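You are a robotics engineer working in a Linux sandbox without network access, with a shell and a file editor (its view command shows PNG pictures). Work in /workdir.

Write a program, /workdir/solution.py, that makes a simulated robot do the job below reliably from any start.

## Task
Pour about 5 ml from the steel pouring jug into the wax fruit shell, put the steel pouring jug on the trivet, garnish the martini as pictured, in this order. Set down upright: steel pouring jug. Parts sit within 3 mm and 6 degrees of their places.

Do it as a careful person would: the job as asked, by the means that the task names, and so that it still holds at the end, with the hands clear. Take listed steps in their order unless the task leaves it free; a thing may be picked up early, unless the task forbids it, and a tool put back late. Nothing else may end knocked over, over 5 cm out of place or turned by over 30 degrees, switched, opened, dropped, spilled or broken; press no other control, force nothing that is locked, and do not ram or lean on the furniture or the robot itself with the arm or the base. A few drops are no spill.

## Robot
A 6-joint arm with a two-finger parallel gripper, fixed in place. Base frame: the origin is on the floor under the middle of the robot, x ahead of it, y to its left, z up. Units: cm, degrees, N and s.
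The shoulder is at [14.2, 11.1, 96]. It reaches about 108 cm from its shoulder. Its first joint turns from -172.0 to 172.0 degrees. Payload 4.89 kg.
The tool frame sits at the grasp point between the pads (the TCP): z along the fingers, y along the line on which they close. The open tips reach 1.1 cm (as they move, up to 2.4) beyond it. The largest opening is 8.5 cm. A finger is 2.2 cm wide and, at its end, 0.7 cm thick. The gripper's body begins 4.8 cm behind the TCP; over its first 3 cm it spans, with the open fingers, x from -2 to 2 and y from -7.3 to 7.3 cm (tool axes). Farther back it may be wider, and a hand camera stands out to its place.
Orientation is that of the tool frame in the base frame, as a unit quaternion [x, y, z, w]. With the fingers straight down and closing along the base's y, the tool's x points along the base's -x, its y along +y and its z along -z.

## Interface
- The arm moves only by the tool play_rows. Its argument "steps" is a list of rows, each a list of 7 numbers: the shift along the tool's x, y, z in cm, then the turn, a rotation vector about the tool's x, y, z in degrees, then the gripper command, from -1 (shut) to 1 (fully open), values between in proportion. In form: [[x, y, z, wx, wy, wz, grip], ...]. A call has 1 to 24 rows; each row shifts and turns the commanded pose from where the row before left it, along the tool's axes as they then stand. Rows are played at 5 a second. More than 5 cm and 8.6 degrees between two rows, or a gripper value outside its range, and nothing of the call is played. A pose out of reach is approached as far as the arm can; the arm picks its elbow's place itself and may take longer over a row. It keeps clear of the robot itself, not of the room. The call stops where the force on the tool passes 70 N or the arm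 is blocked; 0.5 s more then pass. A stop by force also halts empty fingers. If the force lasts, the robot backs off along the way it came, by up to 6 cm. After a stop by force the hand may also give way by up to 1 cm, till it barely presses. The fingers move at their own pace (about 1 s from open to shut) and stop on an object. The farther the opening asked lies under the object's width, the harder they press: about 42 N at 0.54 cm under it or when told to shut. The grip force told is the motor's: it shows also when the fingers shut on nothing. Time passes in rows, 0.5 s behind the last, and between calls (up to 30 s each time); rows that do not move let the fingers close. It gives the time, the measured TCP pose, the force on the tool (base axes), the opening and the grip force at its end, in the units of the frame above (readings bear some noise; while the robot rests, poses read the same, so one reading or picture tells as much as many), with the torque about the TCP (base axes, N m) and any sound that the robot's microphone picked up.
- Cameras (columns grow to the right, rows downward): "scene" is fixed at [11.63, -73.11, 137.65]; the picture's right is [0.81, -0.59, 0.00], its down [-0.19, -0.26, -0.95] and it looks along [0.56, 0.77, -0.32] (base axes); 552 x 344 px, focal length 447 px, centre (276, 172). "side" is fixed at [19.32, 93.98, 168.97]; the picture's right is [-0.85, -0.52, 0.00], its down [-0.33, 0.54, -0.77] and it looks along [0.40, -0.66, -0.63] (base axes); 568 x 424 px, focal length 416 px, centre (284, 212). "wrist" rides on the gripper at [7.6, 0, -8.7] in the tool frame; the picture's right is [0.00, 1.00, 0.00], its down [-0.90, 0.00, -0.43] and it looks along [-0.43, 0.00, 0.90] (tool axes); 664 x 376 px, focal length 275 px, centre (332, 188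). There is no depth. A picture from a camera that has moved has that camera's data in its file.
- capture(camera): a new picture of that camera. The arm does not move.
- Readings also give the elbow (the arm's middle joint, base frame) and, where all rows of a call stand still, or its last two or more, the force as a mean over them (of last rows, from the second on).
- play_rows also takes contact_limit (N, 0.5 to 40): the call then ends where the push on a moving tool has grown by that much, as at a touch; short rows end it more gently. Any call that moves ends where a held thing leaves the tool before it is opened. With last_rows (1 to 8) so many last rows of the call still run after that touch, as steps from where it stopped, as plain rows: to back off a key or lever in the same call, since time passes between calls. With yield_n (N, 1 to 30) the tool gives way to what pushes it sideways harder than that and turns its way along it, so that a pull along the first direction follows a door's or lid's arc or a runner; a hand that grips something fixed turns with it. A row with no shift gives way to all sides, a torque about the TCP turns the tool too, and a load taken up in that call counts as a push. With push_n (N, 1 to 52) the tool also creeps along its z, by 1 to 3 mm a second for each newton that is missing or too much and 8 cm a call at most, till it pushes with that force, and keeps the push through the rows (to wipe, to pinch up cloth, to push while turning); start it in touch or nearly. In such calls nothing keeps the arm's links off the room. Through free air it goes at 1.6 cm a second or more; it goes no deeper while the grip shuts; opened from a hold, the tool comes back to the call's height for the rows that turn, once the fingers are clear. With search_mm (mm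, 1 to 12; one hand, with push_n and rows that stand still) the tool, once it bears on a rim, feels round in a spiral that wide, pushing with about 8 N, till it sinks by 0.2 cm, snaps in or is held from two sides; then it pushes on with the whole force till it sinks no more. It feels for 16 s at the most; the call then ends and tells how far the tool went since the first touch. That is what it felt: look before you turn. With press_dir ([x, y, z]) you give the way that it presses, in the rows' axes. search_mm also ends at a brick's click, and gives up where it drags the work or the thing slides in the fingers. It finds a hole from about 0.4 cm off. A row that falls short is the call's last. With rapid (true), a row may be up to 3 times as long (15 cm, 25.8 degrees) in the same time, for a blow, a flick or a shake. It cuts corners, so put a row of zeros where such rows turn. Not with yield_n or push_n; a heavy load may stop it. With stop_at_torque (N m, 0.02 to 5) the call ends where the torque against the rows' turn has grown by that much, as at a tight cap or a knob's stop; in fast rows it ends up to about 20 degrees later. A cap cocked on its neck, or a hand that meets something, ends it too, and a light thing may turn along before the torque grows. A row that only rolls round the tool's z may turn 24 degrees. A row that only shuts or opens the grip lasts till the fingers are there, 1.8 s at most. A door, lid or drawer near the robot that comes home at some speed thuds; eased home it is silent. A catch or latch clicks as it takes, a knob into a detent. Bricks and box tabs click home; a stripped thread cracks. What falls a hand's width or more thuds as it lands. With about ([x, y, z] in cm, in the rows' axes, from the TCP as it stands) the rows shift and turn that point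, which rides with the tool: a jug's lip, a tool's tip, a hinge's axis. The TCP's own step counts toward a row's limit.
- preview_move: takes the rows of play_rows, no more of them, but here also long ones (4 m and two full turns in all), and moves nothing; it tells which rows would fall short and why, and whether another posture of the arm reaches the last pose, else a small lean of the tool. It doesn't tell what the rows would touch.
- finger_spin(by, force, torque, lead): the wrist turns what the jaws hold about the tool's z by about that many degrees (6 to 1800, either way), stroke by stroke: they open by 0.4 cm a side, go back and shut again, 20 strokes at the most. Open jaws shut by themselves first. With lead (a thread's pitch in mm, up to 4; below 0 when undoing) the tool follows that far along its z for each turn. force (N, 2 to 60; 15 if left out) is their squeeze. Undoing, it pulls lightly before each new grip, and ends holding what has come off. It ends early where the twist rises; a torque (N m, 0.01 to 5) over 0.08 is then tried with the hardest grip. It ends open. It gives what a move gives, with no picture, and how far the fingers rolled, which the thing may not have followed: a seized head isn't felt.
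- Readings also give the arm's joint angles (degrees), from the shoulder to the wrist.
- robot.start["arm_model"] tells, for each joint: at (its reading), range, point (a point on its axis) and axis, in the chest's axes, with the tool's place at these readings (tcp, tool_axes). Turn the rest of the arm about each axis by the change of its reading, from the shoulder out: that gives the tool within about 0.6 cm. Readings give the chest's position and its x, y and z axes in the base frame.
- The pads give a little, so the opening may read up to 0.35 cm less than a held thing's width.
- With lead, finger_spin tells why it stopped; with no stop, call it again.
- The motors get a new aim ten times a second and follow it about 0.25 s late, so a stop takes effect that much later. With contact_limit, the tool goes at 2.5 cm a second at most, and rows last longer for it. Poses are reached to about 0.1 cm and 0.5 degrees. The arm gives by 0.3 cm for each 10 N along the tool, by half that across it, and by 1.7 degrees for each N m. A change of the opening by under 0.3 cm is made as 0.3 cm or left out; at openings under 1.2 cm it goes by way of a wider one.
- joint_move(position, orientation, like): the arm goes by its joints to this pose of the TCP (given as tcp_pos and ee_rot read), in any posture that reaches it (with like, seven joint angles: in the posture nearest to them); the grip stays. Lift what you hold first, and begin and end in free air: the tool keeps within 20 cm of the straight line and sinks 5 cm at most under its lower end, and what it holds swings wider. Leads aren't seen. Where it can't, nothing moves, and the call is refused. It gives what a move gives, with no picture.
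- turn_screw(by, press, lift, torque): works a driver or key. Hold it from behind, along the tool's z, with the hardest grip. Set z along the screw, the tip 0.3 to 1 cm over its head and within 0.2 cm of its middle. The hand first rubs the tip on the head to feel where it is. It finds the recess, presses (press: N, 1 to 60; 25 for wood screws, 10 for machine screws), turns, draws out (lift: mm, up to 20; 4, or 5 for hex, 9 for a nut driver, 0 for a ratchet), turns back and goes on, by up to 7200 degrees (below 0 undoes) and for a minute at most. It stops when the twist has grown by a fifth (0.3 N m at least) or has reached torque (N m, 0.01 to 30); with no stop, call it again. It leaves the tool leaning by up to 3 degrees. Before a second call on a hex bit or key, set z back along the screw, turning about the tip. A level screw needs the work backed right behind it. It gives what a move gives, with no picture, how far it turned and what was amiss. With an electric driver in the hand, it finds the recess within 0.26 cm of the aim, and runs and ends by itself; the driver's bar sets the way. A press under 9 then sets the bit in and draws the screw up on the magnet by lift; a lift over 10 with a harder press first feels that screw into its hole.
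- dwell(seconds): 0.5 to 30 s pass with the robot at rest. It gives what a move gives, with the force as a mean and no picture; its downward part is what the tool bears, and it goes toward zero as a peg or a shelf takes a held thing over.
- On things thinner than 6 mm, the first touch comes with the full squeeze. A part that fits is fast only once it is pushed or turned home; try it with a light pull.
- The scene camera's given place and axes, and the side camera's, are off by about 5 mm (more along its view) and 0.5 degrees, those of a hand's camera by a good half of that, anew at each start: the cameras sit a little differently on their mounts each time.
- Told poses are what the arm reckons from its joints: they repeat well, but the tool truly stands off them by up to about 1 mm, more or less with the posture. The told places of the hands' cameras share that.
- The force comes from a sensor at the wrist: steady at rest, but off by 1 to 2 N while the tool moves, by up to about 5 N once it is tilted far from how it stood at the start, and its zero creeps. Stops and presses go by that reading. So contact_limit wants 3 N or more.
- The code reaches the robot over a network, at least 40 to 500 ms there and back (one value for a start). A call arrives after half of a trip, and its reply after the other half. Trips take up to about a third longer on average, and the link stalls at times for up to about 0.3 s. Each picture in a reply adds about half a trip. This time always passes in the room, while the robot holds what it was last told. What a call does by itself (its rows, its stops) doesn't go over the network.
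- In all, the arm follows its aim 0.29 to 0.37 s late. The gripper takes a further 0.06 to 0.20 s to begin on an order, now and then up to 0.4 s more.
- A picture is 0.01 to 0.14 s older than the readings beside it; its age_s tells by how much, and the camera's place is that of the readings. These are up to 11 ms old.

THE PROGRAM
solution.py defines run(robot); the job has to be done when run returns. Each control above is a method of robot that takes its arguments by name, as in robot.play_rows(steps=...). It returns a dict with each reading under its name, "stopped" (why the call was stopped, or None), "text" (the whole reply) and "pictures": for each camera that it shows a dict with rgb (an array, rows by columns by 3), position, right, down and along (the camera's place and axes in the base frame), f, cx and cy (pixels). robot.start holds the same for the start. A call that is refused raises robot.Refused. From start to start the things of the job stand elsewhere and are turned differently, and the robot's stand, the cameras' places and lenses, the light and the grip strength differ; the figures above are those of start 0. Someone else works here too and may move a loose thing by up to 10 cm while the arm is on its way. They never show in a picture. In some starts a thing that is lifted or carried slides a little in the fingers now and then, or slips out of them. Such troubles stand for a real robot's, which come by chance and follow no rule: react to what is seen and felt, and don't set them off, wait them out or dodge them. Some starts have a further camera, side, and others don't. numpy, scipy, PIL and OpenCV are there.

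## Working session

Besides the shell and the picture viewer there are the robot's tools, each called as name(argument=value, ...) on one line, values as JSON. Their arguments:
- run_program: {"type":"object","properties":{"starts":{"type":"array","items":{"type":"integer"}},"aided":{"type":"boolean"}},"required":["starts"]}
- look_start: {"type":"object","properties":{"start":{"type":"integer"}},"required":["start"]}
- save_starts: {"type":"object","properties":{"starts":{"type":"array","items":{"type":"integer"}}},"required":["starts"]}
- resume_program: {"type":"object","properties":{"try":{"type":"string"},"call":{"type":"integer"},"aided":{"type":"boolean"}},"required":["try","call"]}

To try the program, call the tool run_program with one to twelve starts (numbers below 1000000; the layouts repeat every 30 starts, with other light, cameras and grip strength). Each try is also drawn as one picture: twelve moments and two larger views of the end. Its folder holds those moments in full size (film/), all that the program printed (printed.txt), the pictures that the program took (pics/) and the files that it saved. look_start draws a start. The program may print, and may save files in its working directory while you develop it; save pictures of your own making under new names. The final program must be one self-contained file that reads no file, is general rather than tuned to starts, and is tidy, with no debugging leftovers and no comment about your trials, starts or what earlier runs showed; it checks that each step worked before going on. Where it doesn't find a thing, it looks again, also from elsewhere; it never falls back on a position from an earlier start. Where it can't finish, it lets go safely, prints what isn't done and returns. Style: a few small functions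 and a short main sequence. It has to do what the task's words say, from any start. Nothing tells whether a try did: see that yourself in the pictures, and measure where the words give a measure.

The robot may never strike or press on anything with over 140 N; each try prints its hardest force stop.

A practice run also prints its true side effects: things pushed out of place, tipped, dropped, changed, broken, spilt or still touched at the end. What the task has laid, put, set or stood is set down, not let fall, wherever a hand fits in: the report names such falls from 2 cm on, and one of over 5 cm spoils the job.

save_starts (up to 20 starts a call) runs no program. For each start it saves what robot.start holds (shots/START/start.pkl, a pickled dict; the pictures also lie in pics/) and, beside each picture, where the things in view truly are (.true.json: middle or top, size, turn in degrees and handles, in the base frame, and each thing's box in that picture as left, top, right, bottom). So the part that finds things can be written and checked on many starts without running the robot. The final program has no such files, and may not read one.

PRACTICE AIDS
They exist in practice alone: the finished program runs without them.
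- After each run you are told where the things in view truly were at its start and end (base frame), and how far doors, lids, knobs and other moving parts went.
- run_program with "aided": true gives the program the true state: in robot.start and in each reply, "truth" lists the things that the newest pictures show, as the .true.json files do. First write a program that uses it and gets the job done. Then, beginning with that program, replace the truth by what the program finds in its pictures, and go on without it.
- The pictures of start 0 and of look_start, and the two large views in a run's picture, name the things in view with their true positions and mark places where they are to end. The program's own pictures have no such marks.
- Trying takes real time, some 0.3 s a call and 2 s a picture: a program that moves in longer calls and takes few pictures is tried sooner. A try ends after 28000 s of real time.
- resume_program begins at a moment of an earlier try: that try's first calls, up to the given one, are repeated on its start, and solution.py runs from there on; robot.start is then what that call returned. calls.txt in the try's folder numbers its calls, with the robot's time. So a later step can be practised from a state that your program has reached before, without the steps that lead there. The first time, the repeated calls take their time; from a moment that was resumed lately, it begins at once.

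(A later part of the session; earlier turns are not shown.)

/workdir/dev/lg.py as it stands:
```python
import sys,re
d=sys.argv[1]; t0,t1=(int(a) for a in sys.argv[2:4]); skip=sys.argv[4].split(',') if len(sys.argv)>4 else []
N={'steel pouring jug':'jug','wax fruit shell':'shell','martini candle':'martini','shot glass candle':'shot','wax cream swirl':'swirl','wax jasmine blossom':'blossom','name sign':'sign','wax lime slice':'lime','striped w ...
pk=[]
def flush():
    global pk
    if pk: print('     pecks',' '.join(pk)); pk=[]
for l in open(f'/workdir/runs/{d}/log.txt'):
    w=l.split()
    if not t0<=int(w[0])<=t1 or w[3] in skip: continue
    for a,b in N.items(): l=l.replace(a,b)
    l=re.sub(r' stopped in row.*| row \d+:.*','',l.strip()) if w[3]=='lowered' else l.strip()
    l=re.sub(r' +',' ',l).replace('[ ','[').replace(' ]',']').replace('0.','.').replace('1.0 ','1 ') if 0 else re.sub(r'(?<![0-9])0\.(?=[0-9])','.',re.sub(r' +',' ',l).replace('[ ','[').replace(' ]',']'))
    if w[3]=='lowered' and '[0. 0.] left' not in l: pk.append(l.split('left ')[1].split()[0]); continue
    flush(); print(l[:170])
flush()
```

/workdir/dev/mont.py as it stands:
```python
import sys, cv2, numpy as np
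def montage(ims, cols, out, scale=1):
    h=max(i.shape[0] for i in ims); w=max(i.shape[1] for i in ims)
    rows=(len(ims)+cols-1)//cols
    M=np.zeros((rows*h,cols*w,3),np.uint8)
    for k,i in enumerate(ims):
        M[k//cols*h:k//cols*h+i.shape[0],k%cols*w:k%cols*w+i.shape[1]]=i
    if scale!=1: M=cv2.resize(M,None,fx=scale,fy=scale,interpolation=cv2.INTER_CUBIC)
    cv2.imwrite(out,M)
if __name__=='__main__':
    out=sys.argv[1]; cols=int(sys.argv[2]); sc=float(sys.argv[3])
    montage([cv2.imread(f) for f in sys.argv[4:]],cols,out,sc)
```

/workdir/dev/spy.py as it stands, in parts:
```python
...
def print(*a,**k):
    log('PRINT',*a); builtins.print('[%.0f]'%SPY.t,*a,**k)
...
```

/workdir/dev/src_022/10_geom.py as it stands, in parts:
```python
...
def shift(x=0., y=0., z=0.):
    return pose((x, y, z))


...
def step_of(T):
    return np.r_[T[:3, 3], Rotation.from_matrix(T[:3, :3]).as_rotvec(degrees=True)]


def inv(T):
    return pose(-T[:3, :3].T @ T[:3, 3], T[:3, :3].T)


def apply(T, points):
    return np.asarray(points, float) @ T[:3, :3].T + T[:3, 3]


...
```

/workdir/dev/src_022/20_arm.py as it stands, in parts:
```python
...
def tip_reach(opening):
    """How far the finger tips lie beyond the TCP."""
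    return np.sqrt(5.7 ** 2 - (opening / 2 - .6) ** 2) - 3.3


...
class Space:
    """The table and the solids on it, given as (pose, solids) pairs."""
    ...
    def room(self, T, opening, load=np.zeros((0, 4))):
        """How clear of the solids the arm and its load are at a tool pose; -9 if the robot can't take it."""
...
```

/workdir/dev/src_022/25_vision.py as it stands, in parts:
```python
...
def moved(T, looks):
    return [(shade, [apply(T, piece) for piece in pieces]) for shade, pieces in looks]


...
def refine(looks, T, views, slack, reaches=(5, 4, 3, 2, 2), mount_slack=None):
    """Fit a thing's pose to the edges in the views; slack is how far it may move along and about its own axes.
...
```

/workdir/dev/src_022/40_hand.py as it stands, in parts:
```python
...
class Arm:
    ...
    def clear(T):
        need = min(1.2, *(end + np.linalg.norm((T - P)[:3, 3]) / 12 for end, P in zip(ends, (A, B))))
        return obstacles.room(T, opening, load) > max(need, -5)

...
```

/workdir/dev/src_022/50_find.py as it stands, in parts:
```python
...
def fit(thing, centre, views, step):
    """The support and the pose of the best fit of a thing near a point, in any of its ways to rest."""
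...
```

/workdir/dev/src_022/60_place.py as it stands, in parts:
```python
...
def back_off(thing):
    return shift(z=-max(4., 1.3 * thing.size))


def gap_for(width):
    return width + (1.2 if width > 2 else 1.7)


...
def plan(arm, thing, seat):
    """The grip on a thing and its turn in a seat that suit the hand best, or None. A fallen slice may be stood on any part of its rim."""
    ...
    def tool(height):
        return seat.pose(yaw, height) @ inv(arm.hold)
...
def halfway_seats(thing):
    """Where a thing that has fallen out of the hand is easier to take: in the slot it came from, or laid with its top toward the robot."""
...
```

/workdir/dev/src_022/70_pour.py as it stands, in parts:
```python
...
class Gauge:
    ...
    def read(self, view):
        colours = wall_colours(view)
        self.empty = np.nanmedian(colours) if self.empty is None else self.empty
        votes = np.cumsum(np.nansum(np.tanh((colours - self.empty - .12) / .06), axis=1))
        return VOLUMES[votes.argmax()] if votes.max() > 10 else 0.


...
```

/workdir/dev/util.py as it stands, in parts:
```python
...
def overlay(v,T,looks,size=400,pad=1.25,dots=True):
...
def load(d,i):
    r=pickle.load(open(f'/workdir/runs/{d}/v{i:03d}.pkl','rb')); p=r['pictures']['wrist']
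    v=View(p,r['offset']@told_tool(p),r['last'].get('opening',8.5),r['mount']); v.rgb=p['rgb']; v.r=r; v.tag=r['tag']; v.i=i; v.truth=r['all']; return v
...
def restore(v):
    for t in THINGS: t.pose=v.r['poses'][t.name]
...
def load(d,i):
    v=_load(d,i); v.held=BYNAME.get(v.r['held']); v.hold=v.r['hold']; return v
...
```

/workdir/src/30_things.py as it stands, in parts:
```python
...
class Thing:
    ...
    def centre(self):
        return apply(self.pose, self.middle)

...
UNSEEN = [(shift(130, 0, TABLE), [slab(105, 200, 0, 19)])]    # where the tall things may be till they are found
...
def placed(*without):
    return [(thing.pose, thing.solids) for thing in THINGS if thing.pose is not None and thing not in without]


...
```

View /workdir/dev/m.png

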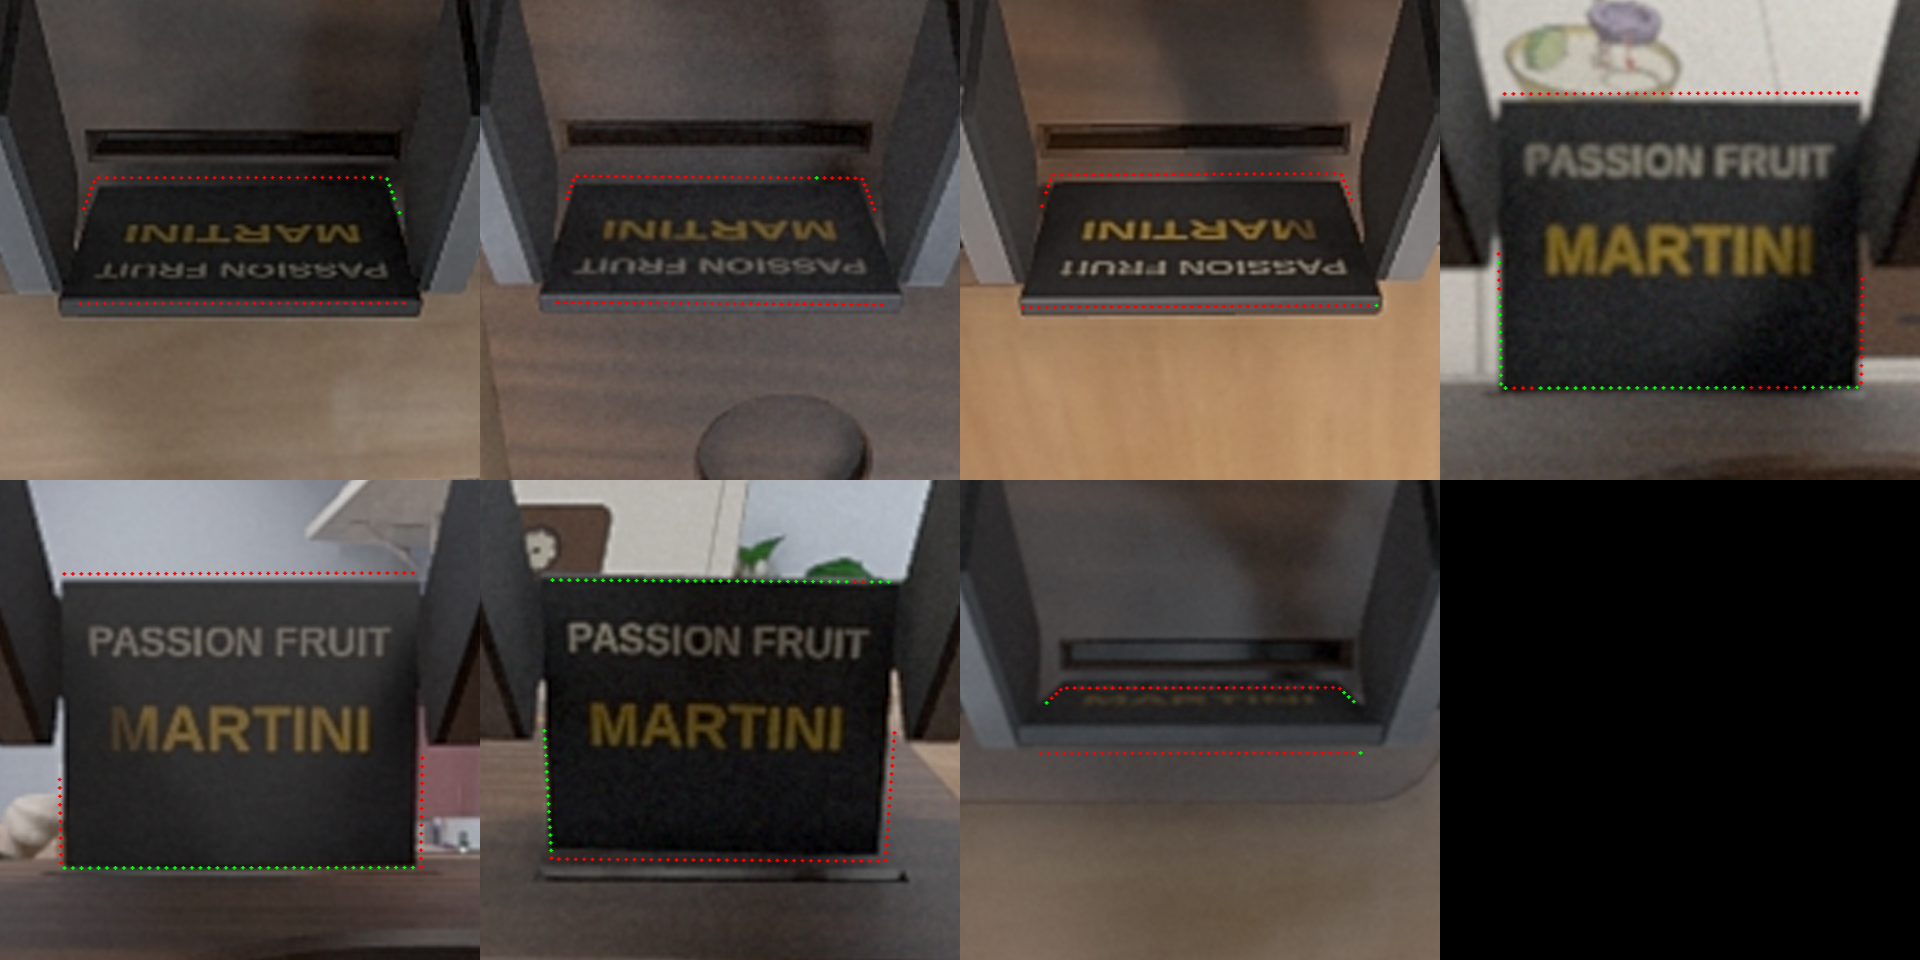

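```bash
cd /workdir && for s in 2 12 19 21 23 25 29; do echo == $s; t1=$(grep -m1 "STEP drop" runs/022_start$s/log.txt | awk '{print $1}'); python dev/lg.py 022_start$s ${t1:-490} 2000 note,steered,lifted,heel,hold,STEP | cut -d' ' -f1,2,4- | awk '/DROP/{on=1} /seated/{print;on=0} on' | grep -v "sweep\|sounded" | cut -c1-110| awk '!/ stem/ || n++<2' | head -26; done
```

```text
== 2
554 v103 seated sign [-.03 .03 -0.] .77 -1.08
584 v110 DROP straw [68.84 -4.43 94.]
592 v113 inspect straw .62 [5.97 .28 .77] 93.22
592 v113 plan straw 3.40 [2.14 0. -6.01 0. -60. 0.] [.6 30.]
598 v115 refit straw .53 [.3 .12 .06 .66 -2.18 0.] 2
602 v115 gripped straw [.01 .02 -.16 -.43 .18 -.03] .60 41.30 [-1.5 2.2 6.2]
616 v119 refit martini .53 [.03 -.04 0. 0. -0. -.99] 3
621 v120 stem .41 [.01 -0. .01 .84 -6.56 0.]
627 v120 lowered straw [0. 0.] left 1.85 [-.04 0.] [2. -1.2 2.4]
634 v123 refit martini .57 [-.13 -.08 0. 0. -0. .06] 3
639 v124 stem .54 [.01 -0. -0. -.22 -.1 -0.]
644 v124 lowered straw [0. 0.] left 1.84 [-.03 .09] [2.7 -1.6 2.3]
651 v127 refit martini .59 [-.05 -.06 0. 0. -0. .04] 3
    pecks 1.86
668 v131 refit martini .60 [.07 .02 0. 0. -0. .53] 3
    pecks 1.84
685 v135 refit martini .58 [-.07 -.07 0. 0. -0. -.5] 3
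    pecks 1.89
702 v139 refit martini .54 [.02 .02 0. 0. -0. .13] 3
    pecks 1.84
719 v143 refit martini .58 [.01 -.07 0. 0. 0. .37] 3
    pecks 1.89
736 v147 refit martini .57 [-.05 -.05 0. 0. -0. -.36] 3
    pecks 1.87
752 v151 refit martini .58 [.01 .05 0. 0. -0. .48] 3
    pecks -.02
== 12
624 v101 DROP straw [49.97 5.4 94.]
635 v104 inspect straw .50 [-2.26 -4.47 .42] 91.29
635 v104 plan straw 3.67 [2.21 0. -6.01 0. -60. 0.] [.6 60.]
643 v106 refit straw .40 [.11 -.04 .04 .05 -.97 0.] 2
647 v106 gripped straw [.02 .05 -.13 .12 .01 .06] .60 41.90 [-1.4 1.4 3.5]
659 v110 refit martini .46 [-.1 -.18 0. 0. -0. -2.6] 3
666 v111 stem .20 [.06 .04 -0. -1.41 -4.45 -0.]
676 v111 lowered straw [0. 0.] left -.02 [.02 .07] [-2.5 -2.1 .8]
686 v114 inspect straw .48 [.04 .02 0.] .20
686 v114 refit martini .64 [.14 .2 0. 0. -0. 2.93] 3
686 v114 seated straw [.09 -.02 -0.] .20 .05
737 v120 DROP lime [50.69 1.08 94.]
748 v123 inspect lime .19 [-.95 -.34 1.69] 88.15
763 v129 inspect lime .78 [-.43 -.15 -.14] 88.52
763 v129 plan lime 4.54 [-0. 1.92 -3.26 35.18 35.18 -84.92] [3.4 0.]
770 v132 refit lime .84 [.02 -.03 .02 -.57 -.07 -.42] 3
775 v132 gripped lime [-.03 .01 -.01 .08 -.42 -.15] 3.25 16.90 [-2.8 2. 5.7]
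796 v136 refit martini .80 [-.06 -.05 -0. -0. 0. -1.] 3
802 v137 stem .53 [-.05 -.18 0. -2.42 1.18 -.01]
810 v137 lowered lime [0. 0.] left .43 [.07 .03] [-2.5 .5 .9]
818 v140 refit martini .77 [.01 .08 -0. -0. 0. -1.28] 3
832 v141 lowered lime [0. 0.] left .67 [-.07 .07] [-2.9 1. .2]
839 v144 refit martini .72 [-.03 -.03 0. -0. 0. .14] 3
    pecks .73
860 v148 refit martini .72 [.07 .16 -0. -0. 0. .32] 3
    pecks .35
== 19
565 v104 seated sign [-.05 -.02 -0.] .79 -.14
592 v111 DROP straw [58.68 60.93 95.]
600 v114 inspect straw .61 [-3.94 -3.04 1.64] 90.97
600 v114 plan straw 7.37 [2.13 0. -4.71 -0. -90. -0.] [.6 165.]
609 v117 refit straw .73 [.09 -.04 .06 -.15 -.68 0.] 3
613 v117 gripped straw [0. .04 -.06 -.2 .12 -.19] .60 35.60 [-.5 -.1 1.5]
624 v121 refit martini .07 [-.23 -0. -0. -0. 0. -0.] 3
624 v121 PRINT the martini is not where it was
665 v125 inspect martini .71 [-.04 -.15 -0.] .00
674 v128 inspect straw .71 [-.12 -.04 -.06] 89.99
674 v128 plan straw 7.48 [2.2 0. -4.71 -0. -90. -0.] [.6 165.]
679 v131 refit straw .77 [-.07 0. -.03 -.03 .26 -0.] 3
682 v131 gripped straw [-.02 .02 .01 .11 -.21 -.14] .56 36.00 [-.2 -.5 .8]
694 v135 refit martini .06 [-.23 -.19 -0. 0. 0. 0.] 3
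694 v135 PRINT the martini is not where it was
733 v139 inspect lime .59 [.01 -.09 0.] .33
733 v139 plan lime 1.07 [-0. -0. -4.09 -0. -0. -180.] [.6 180.]
740 v142 refit lime .79 [.03 -.04 -0. .29 0. -.77] 3
743 v142 gripped lime [-.02 0. -.01 -.05 -.04 .16] .60 36.80 [-.6 -.7 1.3]
750 v143 DROP lime [56.2 51.77 95.]
759 v146 inspect martini .73 [-0. .02 0.] .00
768 v149 inspect lime .30 [.83 -1.84 -0.] .25
781 v155 inspect lime .35 [.05 -.16 0.] .30
781 v155 plan lime .57 [-0. 0. -4.09 0. 0. 0.] [.6 0.]
787 v158 refit lime .44 [.33 .05 0. -.03 -0. .64] 3
791 v158 gripped lime [-.04 -.01 -.05 -.18 -.22 .11] .60 36.20 [-.8 .1 .8]
== 21
699 v125 seated sign [.06 -.14 -0.] 1.14 .17
737 v138 DROP straw [65.56 54.89 95.]
747 v141 inspect straw .60 [-5.3 -1.04 1.49] 91.69
747 v141 plan straw 7.09 [2.34 0. -4.71 -0. -90. -0.] [.6 255.]
754 v144 refit straw .55 [-.06 .05 .09 .76 -.21 0.] 3
758 v144 STOP stopped in row 1: the held thing left the tool; the commanded pose is now the measured one None 
758 v144 gripped straw [-.05 .03 -.06 .24 -.06 .01] .00 33.70 [.4 -1.2 2.1]
761 v144 PRINT the fingers missed the straw
765 v147 inspect straw .48 [.38 -1. -.19] 90.15
765 v147 plan straw 6.53 [2.27 0. -4.71 -0. -90. -0.] [.6 255.]
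771 v150 refit straw .58 [-.07 0. .13 .2 -.42 0.] 3
775 v150 STOP stopped in row 1: the held thing left the tool; the commanded pose is now the measured one None 
775 v150 gripped straw [.02 -.04 -.04 -.04 .02 .26] .00 33.20 [.6 -1.1 1.9]
778 v150 PRINT the fingers missed the straw
784 v153 inspect lime .59 [-.96 -.27 -0.] 1.21
784 v153 plan lime .39 [-0. -0. -4.09 -0. -0. -180.] [.6 0.]
789 v156 refit lime .49 [.06 -.08 0. -.09 0. -.46] 3
793 v156 gripped lime [-.06 0. -.01 .03 .07 -.03] .59 40.30 [.3 -.1 1.2]
804 v157 DROP lime [59.96 7.27 94.]
813 v160 inspect lime .36 [-.43 2.03 -0.] .33
813 v160 PRINT no way to get hold of the lime
820 v163 inspect lime .40 [-1.91 1.47 1.14] 93.58
820 v163 PRINT no way to get hold of the lime
== 23
784 v125 seated sign [-.07 -.05 -0.] .28 -.11
816 v132 DROP straw [55.11 53.07 95.]
827 v135 inspect straw .18 [-5.9 .31 2.02] 87.15
842 v141 inspect straw .63 [-0. -.07 .05] 111.05
842 v141 PRINT no way to get hold of the straw
848 v144 inspect straw .53 [.02 .25 .14] 111.17
848 v144 PRINT no way to get hold of the straw
855 v147 inspect lime .59 [-.12 -.04 -0.] .51
855 v147 plan lime .45 [-0. 0. -4.09 0. 0. 0.] [.6 0.]
863 v150 refit lime .71 [-.02 .04 0. .2 -0. .05] 3
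867 v150 gripped lime [-.03 -.04 .04 .14 .02 -.28] .60 23.90 [-.3 .7 -.5]
875 v151 DROP lime [51.41 64.34 95.]
== 25
610 v114 seated sign [.11 -.28 -.02] 5.20 -.61
635 v120 DROP straw [48.38 51.12 95.]
642 v123 inspect straw .13 [2.33 4.6 1.54] 89.94
657 v129 inspect straw .54 [.04 .05 .01] 90.32
657 v129 plan straw 3.25 [2.14 0. -6.01 0. -60. 0.] [.6 150.]
662 v131 refit straw .57 [.25 -.05 .13 -.54 -1.05 0.] 2
666 v131 gripped straw [.07 0. -.26 .09 -.19 .25] .59 41.50 [-.9 .5 5.6]
676 v135 refit martini .49 [-.06 .07 0. 0. 0. 2.1] 3
681 v136 stem .23 [.03 .02 .01 -.39 -5.78 0.]
690 v136 lowered straw [0. 0.] left -.00 [.02 .04] [-2.7 .4 .9]
700 v139 inspect straw .44 [-.07 -.11 -.01] .39
700 v139 refit martini .68 [.02 -.03 0. 0. 0. -.13] 3
700 v139 seated straw [.04 .01 -0.] .39 -4.12
726 v146 DROP lime [48.66 54.67 95.]
734 v149 inspect lime .16 [.89 -1.74 0.] .60
748 v155 inspect lime .82 [3.16 .87 .13] 89.74
748 v155 plan lime 3.92 [-0. 1.85 -3.26 35.18 -35.18 84.92] [3.4 0.]
754 v157 refit lime .87 [-.02 .06 .07 -1.88 .27 -1.51] 2
758 v157 gripped lime [.01 -.01 .04 -.06 .2 .27] 3.11 20.20 [.5 .6 1.7]
760 v157 STOP stopped in row 3: the held thing left the tool; the commanded pose is now the measured one None 
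760 v157 PRINT the lime did not come up
768 v160 inspect lime .30 [-2.01 .16 0.] 1.72
782 v166 inspect lime .80 [.81 .22 .11] 91.60
782 v166 plan lime 4.04 [-0. 1.85 -3.26 35.18 -35.18 84.92] [3.4 0.]
791 v169 refit lime .91 [0. -.1 .05 -2.49 -.11 -1.21] 3
795 v169 gripped lime [.03 .01 -.03 -.01 .21 -.26] 3.26 16.90 [0. .7 1.6]
== 29
664 v110 DROP straw [48.4 57.89 95.]
675 v113 inspect straw .11 [.98 4.16 1.24] 88.20
695 v119 inspect straw .52 [-.03 .06 .14] 90.79
695 v119 plan straw 6.09 [2.28 0. -6.01 90. 0. -155.88] [.6 270.]
706 v122 refit straw .57 [.01 .01 -.08 .18 -.08 0.] 3
710 v122 gripped straw [-.07 -.05 -.17 .06 -.14 -.02] .57 29.80 [-2.9 -2.2 1.6]
724 v126 refit martini .76 [0. -.05 0. -0. -0. -1.28] 3
730 v127 stem .54 [-.01 -.01 -0. -.24 -3.42 0.]
737 v127 lowered straw [0. 0.] left 1.86 [-.06 -.01] [-1.9 4.4 3.9]
746 v130 refit martini .82 [-.01 -.01 -0. 0. -0. -.3] 3
752 v131 stem .60 [.03 -.01 -0. .35 -.1 0.]
759 v131 lowered straw [0. 0.] left 1.85 [-.02 .02] [-1.4 3.9 3.]
768 v134 refit martini .80 [.02 .01 0. -0. 0. -.52] 3
    pecks 1.88
789 v138 refit martini .84 [-.01 -.01 0. -0. 0. .58] 3
    pecks 1.86
811 v142 refit martini .83 [0. .02 0. -0. 0. -.18] 3
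    pecks 1.91
833 v146 refit martini .82 [-.03 .01 0. -0. -0. .52] 3
    pecks 1.88
854 v150 refit martini .81 [.02 -.03 0. -0. -0. -.69] 3
    pecks 1.90
876 v154 refit martini .82 [-.01 0. 0. -0. -0. .27] 3
    pecks 1.90
898 v158 refit martini .81 [0. .01 0. -0. 0. .29] 3
    pecks 1.88
```

```bash
cd /workdir && cat > dev/s6.py <<'E'
exec(open('dev/util.py').read())
ims=[]
for d,i in [(2,120),(12,111),(25,136),(29,127),(6,157),(28,127),(12,137),(12,141)]:
    v=load(f'022_start{d}',i); restore(v); T=v.tool@v.hold; th=v.held
    pivot=shift(z=apply(inv(v.hold),(tip_reach(v.r['last']['opening'])-.6)*Z)[2])
    print(d,apply(inv(T),v.camera[:3,3]).round(1),pivot[2,3].round(2),end=' ')
    for looks,give,reach in [(th.side_looks or th.looks,.1,(12,8,5,3,2,2)),(th.looks,.1,(12,8,5,3,2,2)),(th.looks,.04,(12,8,5,3,2,2))]:
        s,seen=refine(moved(inv(pivot),looks),T@pivot,[v],[give,give,.03,5,5,0],reach); S=seen@inv(pivot); D=inv(T)@S
        print('| %.2f foot'%s,D[:2,3].round(2),step_of(D)[3:5].round(1),end=' ')
    print()
    ims.append(overlay(v,S,th.looks,480,1.3))
montage(ims,4,'dev/m.png')
E
python dev/s6.py
```

```text
2 [-14.   -0.    3.8] 5.23 | 0.60 foot [0.34 0.07] [ 0.7 -4.4] | 0.66 foot [0.36 0.06] [ 0.6 -3.8] | 0.63 foot [0.37 0.07] [ 0.7 -4. ] 
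12 [-14.1   0.1   3.5] 5.21 | 0.57 foot [ 0.15 -0.04] [-0.6 -2.8] | 0.76 foot [ 0.09 -0.04] [-0.6 -2.1] | 0.73 foot [ 0.13 -0.02] [-0.3 -1.7] 
25 [-13.4   0.    3.9] 5.33 | 0.54 foot [ 0.13 -0.02] [-0.3 -2.8] | 0.59 foot [ 0.16 -0.01] [-0.1 -1.8] | 0.46 foot [ 0.35 -0.01] [-0.2 -3.6] 
29 [-6.3  0.1 17.3] 5.14 | 0.66 foot [ 0.29 -0.06] [-0.4 -3.1] | 0.59 foot [-0.07  0.21] [ 1.6 -0.3] | 0.59 foot [-0.01  0.11] [ 0.8 -0.6] 
6 [-13.5   0.5   4. ] 5.12 | 0.40 foot [-0.43 -0.13] [-1.4  4.1] | 0.57 foot [-0.39 -0.13] [-1.4  3.9] | 0.57 foot [-0.38 -0.13] [-1.4  4.2] 
28 [-13.4   0.2   3.6] 5.12 | 0.38 foot [ 0.62 -0.02] [-0.5 -7.2] | 0.40 foot [ 0.64 -0.  ] [-0.4 -7.3] | 0.46 foot [ 0.65 -0.01] [-0.2 -7.3] 
12 [-0.1  2.4 15.4] 2.13 | 0.53 foot [-0.09 -0.27] [-2.4  1.2] | 0.53 foot [-0.09 -0.27] [-2.4  1.2] | 0.55 foot [-0.03 -0.11] [0.3 0.5] 
12 [-0.3  2.  15.5] 2.19 | 0.42 foot [-0.15 -0.25] [-4.7  1.7] | 0.42 foot [-0.15 -0.25] [-4.7  1.7] | 0.67 foot [-0.    0.03] [0.7 0. ] 
```

View /workdir/dev/m.png

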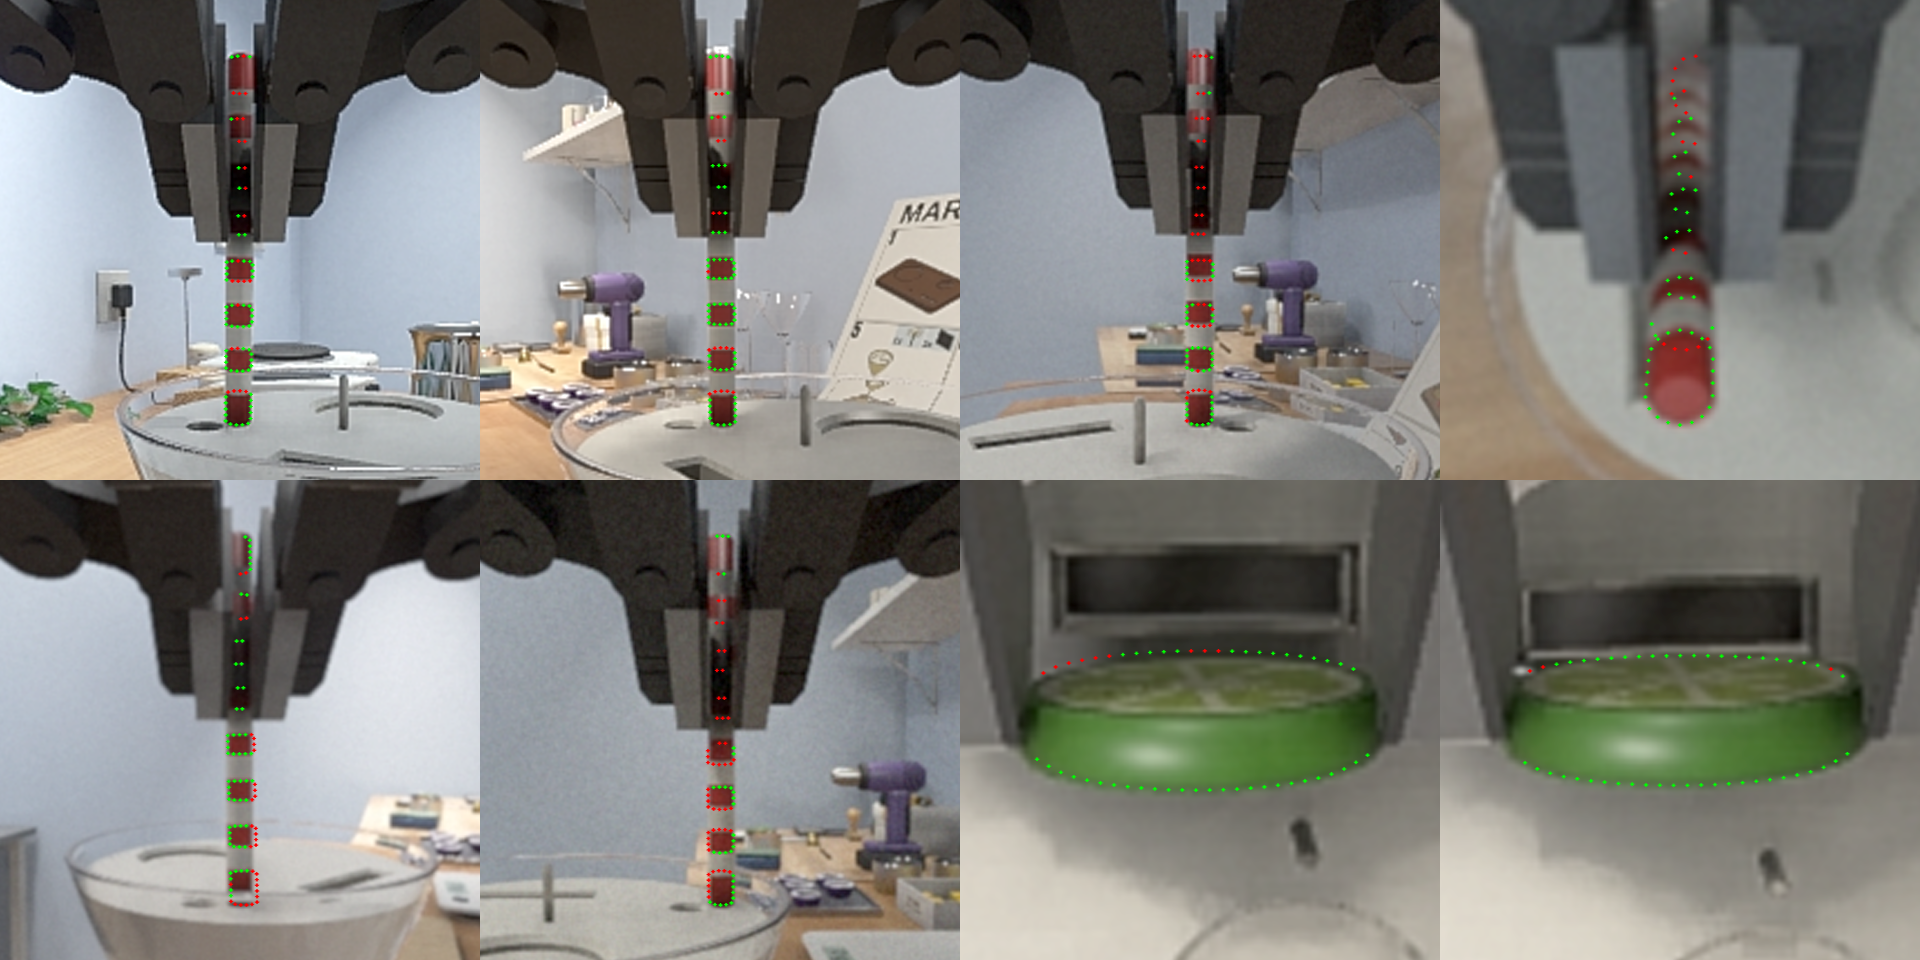

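```bash
cd /workdir && cat > dev/k4.py <<'E'
exec(open('dev/util.py').read())
UNSEEN.clear()
class A_: pass
ims=[]
for d,i,th in [(29,97,sign),(28,98,sign),(6,92,sign),(21,163,lime),(23,144,straw),(12,88,sign)]:
    V=[load(f'022_start{d}',k) for k in (i-2,i-1,i)]; v=V[-1]; restore(v); t=v.truth[th.name]
    s,T=fit(th,np.array(t['centre']),V,.36); th.pose=T; th.home=shift(70,50,90.4)
    print(d,th.name,t['centre'],t['tilt'],t['foot_top_z'],'%.2f'%s,th.centre().round(2),T[:3,2].round(2),T[:3,1].round(2))
    hard=Space(placed(th)); rooms=[]
    for c,g,w in th.grips:
        if w>1 or th is straw and c>=3: rooms.append((round(min(hard.room(P,o) for P,o in [(T@g,w),(T@g,gap_for(w)),(T@g@back_off(th),gap_for(w))]),2)))
    print('  ',np.reshape(rooms,(-1,5))[:,-1])
    a=A_(); a.aim=v.tool
    print('  ',[plan(a,th,s) is not None for s in (th.seat,*halfway_seats(th))])
    ims.append(overlay(V[0],T,th.side_looks or th.looks,480,3))
montage(ims,3,'dev/m.png')
E
python dev/k4.py
```

```text
29 name sign [56.0, 9.2, 90.1] 90 [90.0, 90.3] 0.91 [56.33  8.83 90.17] [ 0.65 -0.75  0.04] [-0.02  0.03  1.  ]
   [ -3.18  -3.53  -2.09 -27.41 -32.75 -37.39 -27.41 -32.75 -37.39  -3.18  -3.53  -0.42]
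   [False, False, False, False, False]
28 name sign [59.7, -18.6, 90.1] 90 [90.0, 90.3] 0.73 [ 60.09 -18.72  90.24] [ 0.98 -0.19 -0.02] [0.03 0.   1.  ]
   [-9.  -1.9 -1.9 -9.  -9.  -9.  -9.  -9.  -9.  -1.9 -1.9 -1.9]
   [False, False, False, False, False]
6 name sign [56.2, -12.3, 90.1] 90 [90.0, 90.3] 0.76 [ 56.33 -11.79  90.13] [-0.  1.  0.] [-0. -0.  1.]
   [-1.25 -1.9  -1.9  -9.   -9.   -9.   -9.   -9.   -9.   -1.25 -1.9  -1.9 ]
   [False, False, False, False, False]
21 wax lime slice [59.7, 7.7, 91.5] 41 [89.6, 93.3] 0.30 [59.92  7.95 90.81] [1.   0.02 0.04] [-0.03 -0.26  0.96]
   [-0.4  -0.72 -0.4  -9.   -9.   -9.   -9.   -9.   -9.   -0.4  -0.72 -0.4 ]
   [False, False, False, False, False]
23 striped wax straw [53.8, 47.9, 91.7] 111 [89.9, 93.4] 0.68 [53.99 47.77 91.74] [-0.09 -0.93 -0.37] [ 0.99 -0.11  0.03]Traceback (most recent call last):
  File "/workdir/dev/k4.py", line 12, in <module>
    print('  ',np.reshape(rooms,(-1,5))[:,-1])
               ~~~~~~~~~~^^^^^^^^^^^^^^
    return _wrapfunc(a, 'reshape', shape, order=order)
    return _wrapit(obj, method, *args, **kwds)
    result = getattr(arr, method)(*args, **kwds)
ValueError: cannot reshape array of size 52 into shape (5)
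```

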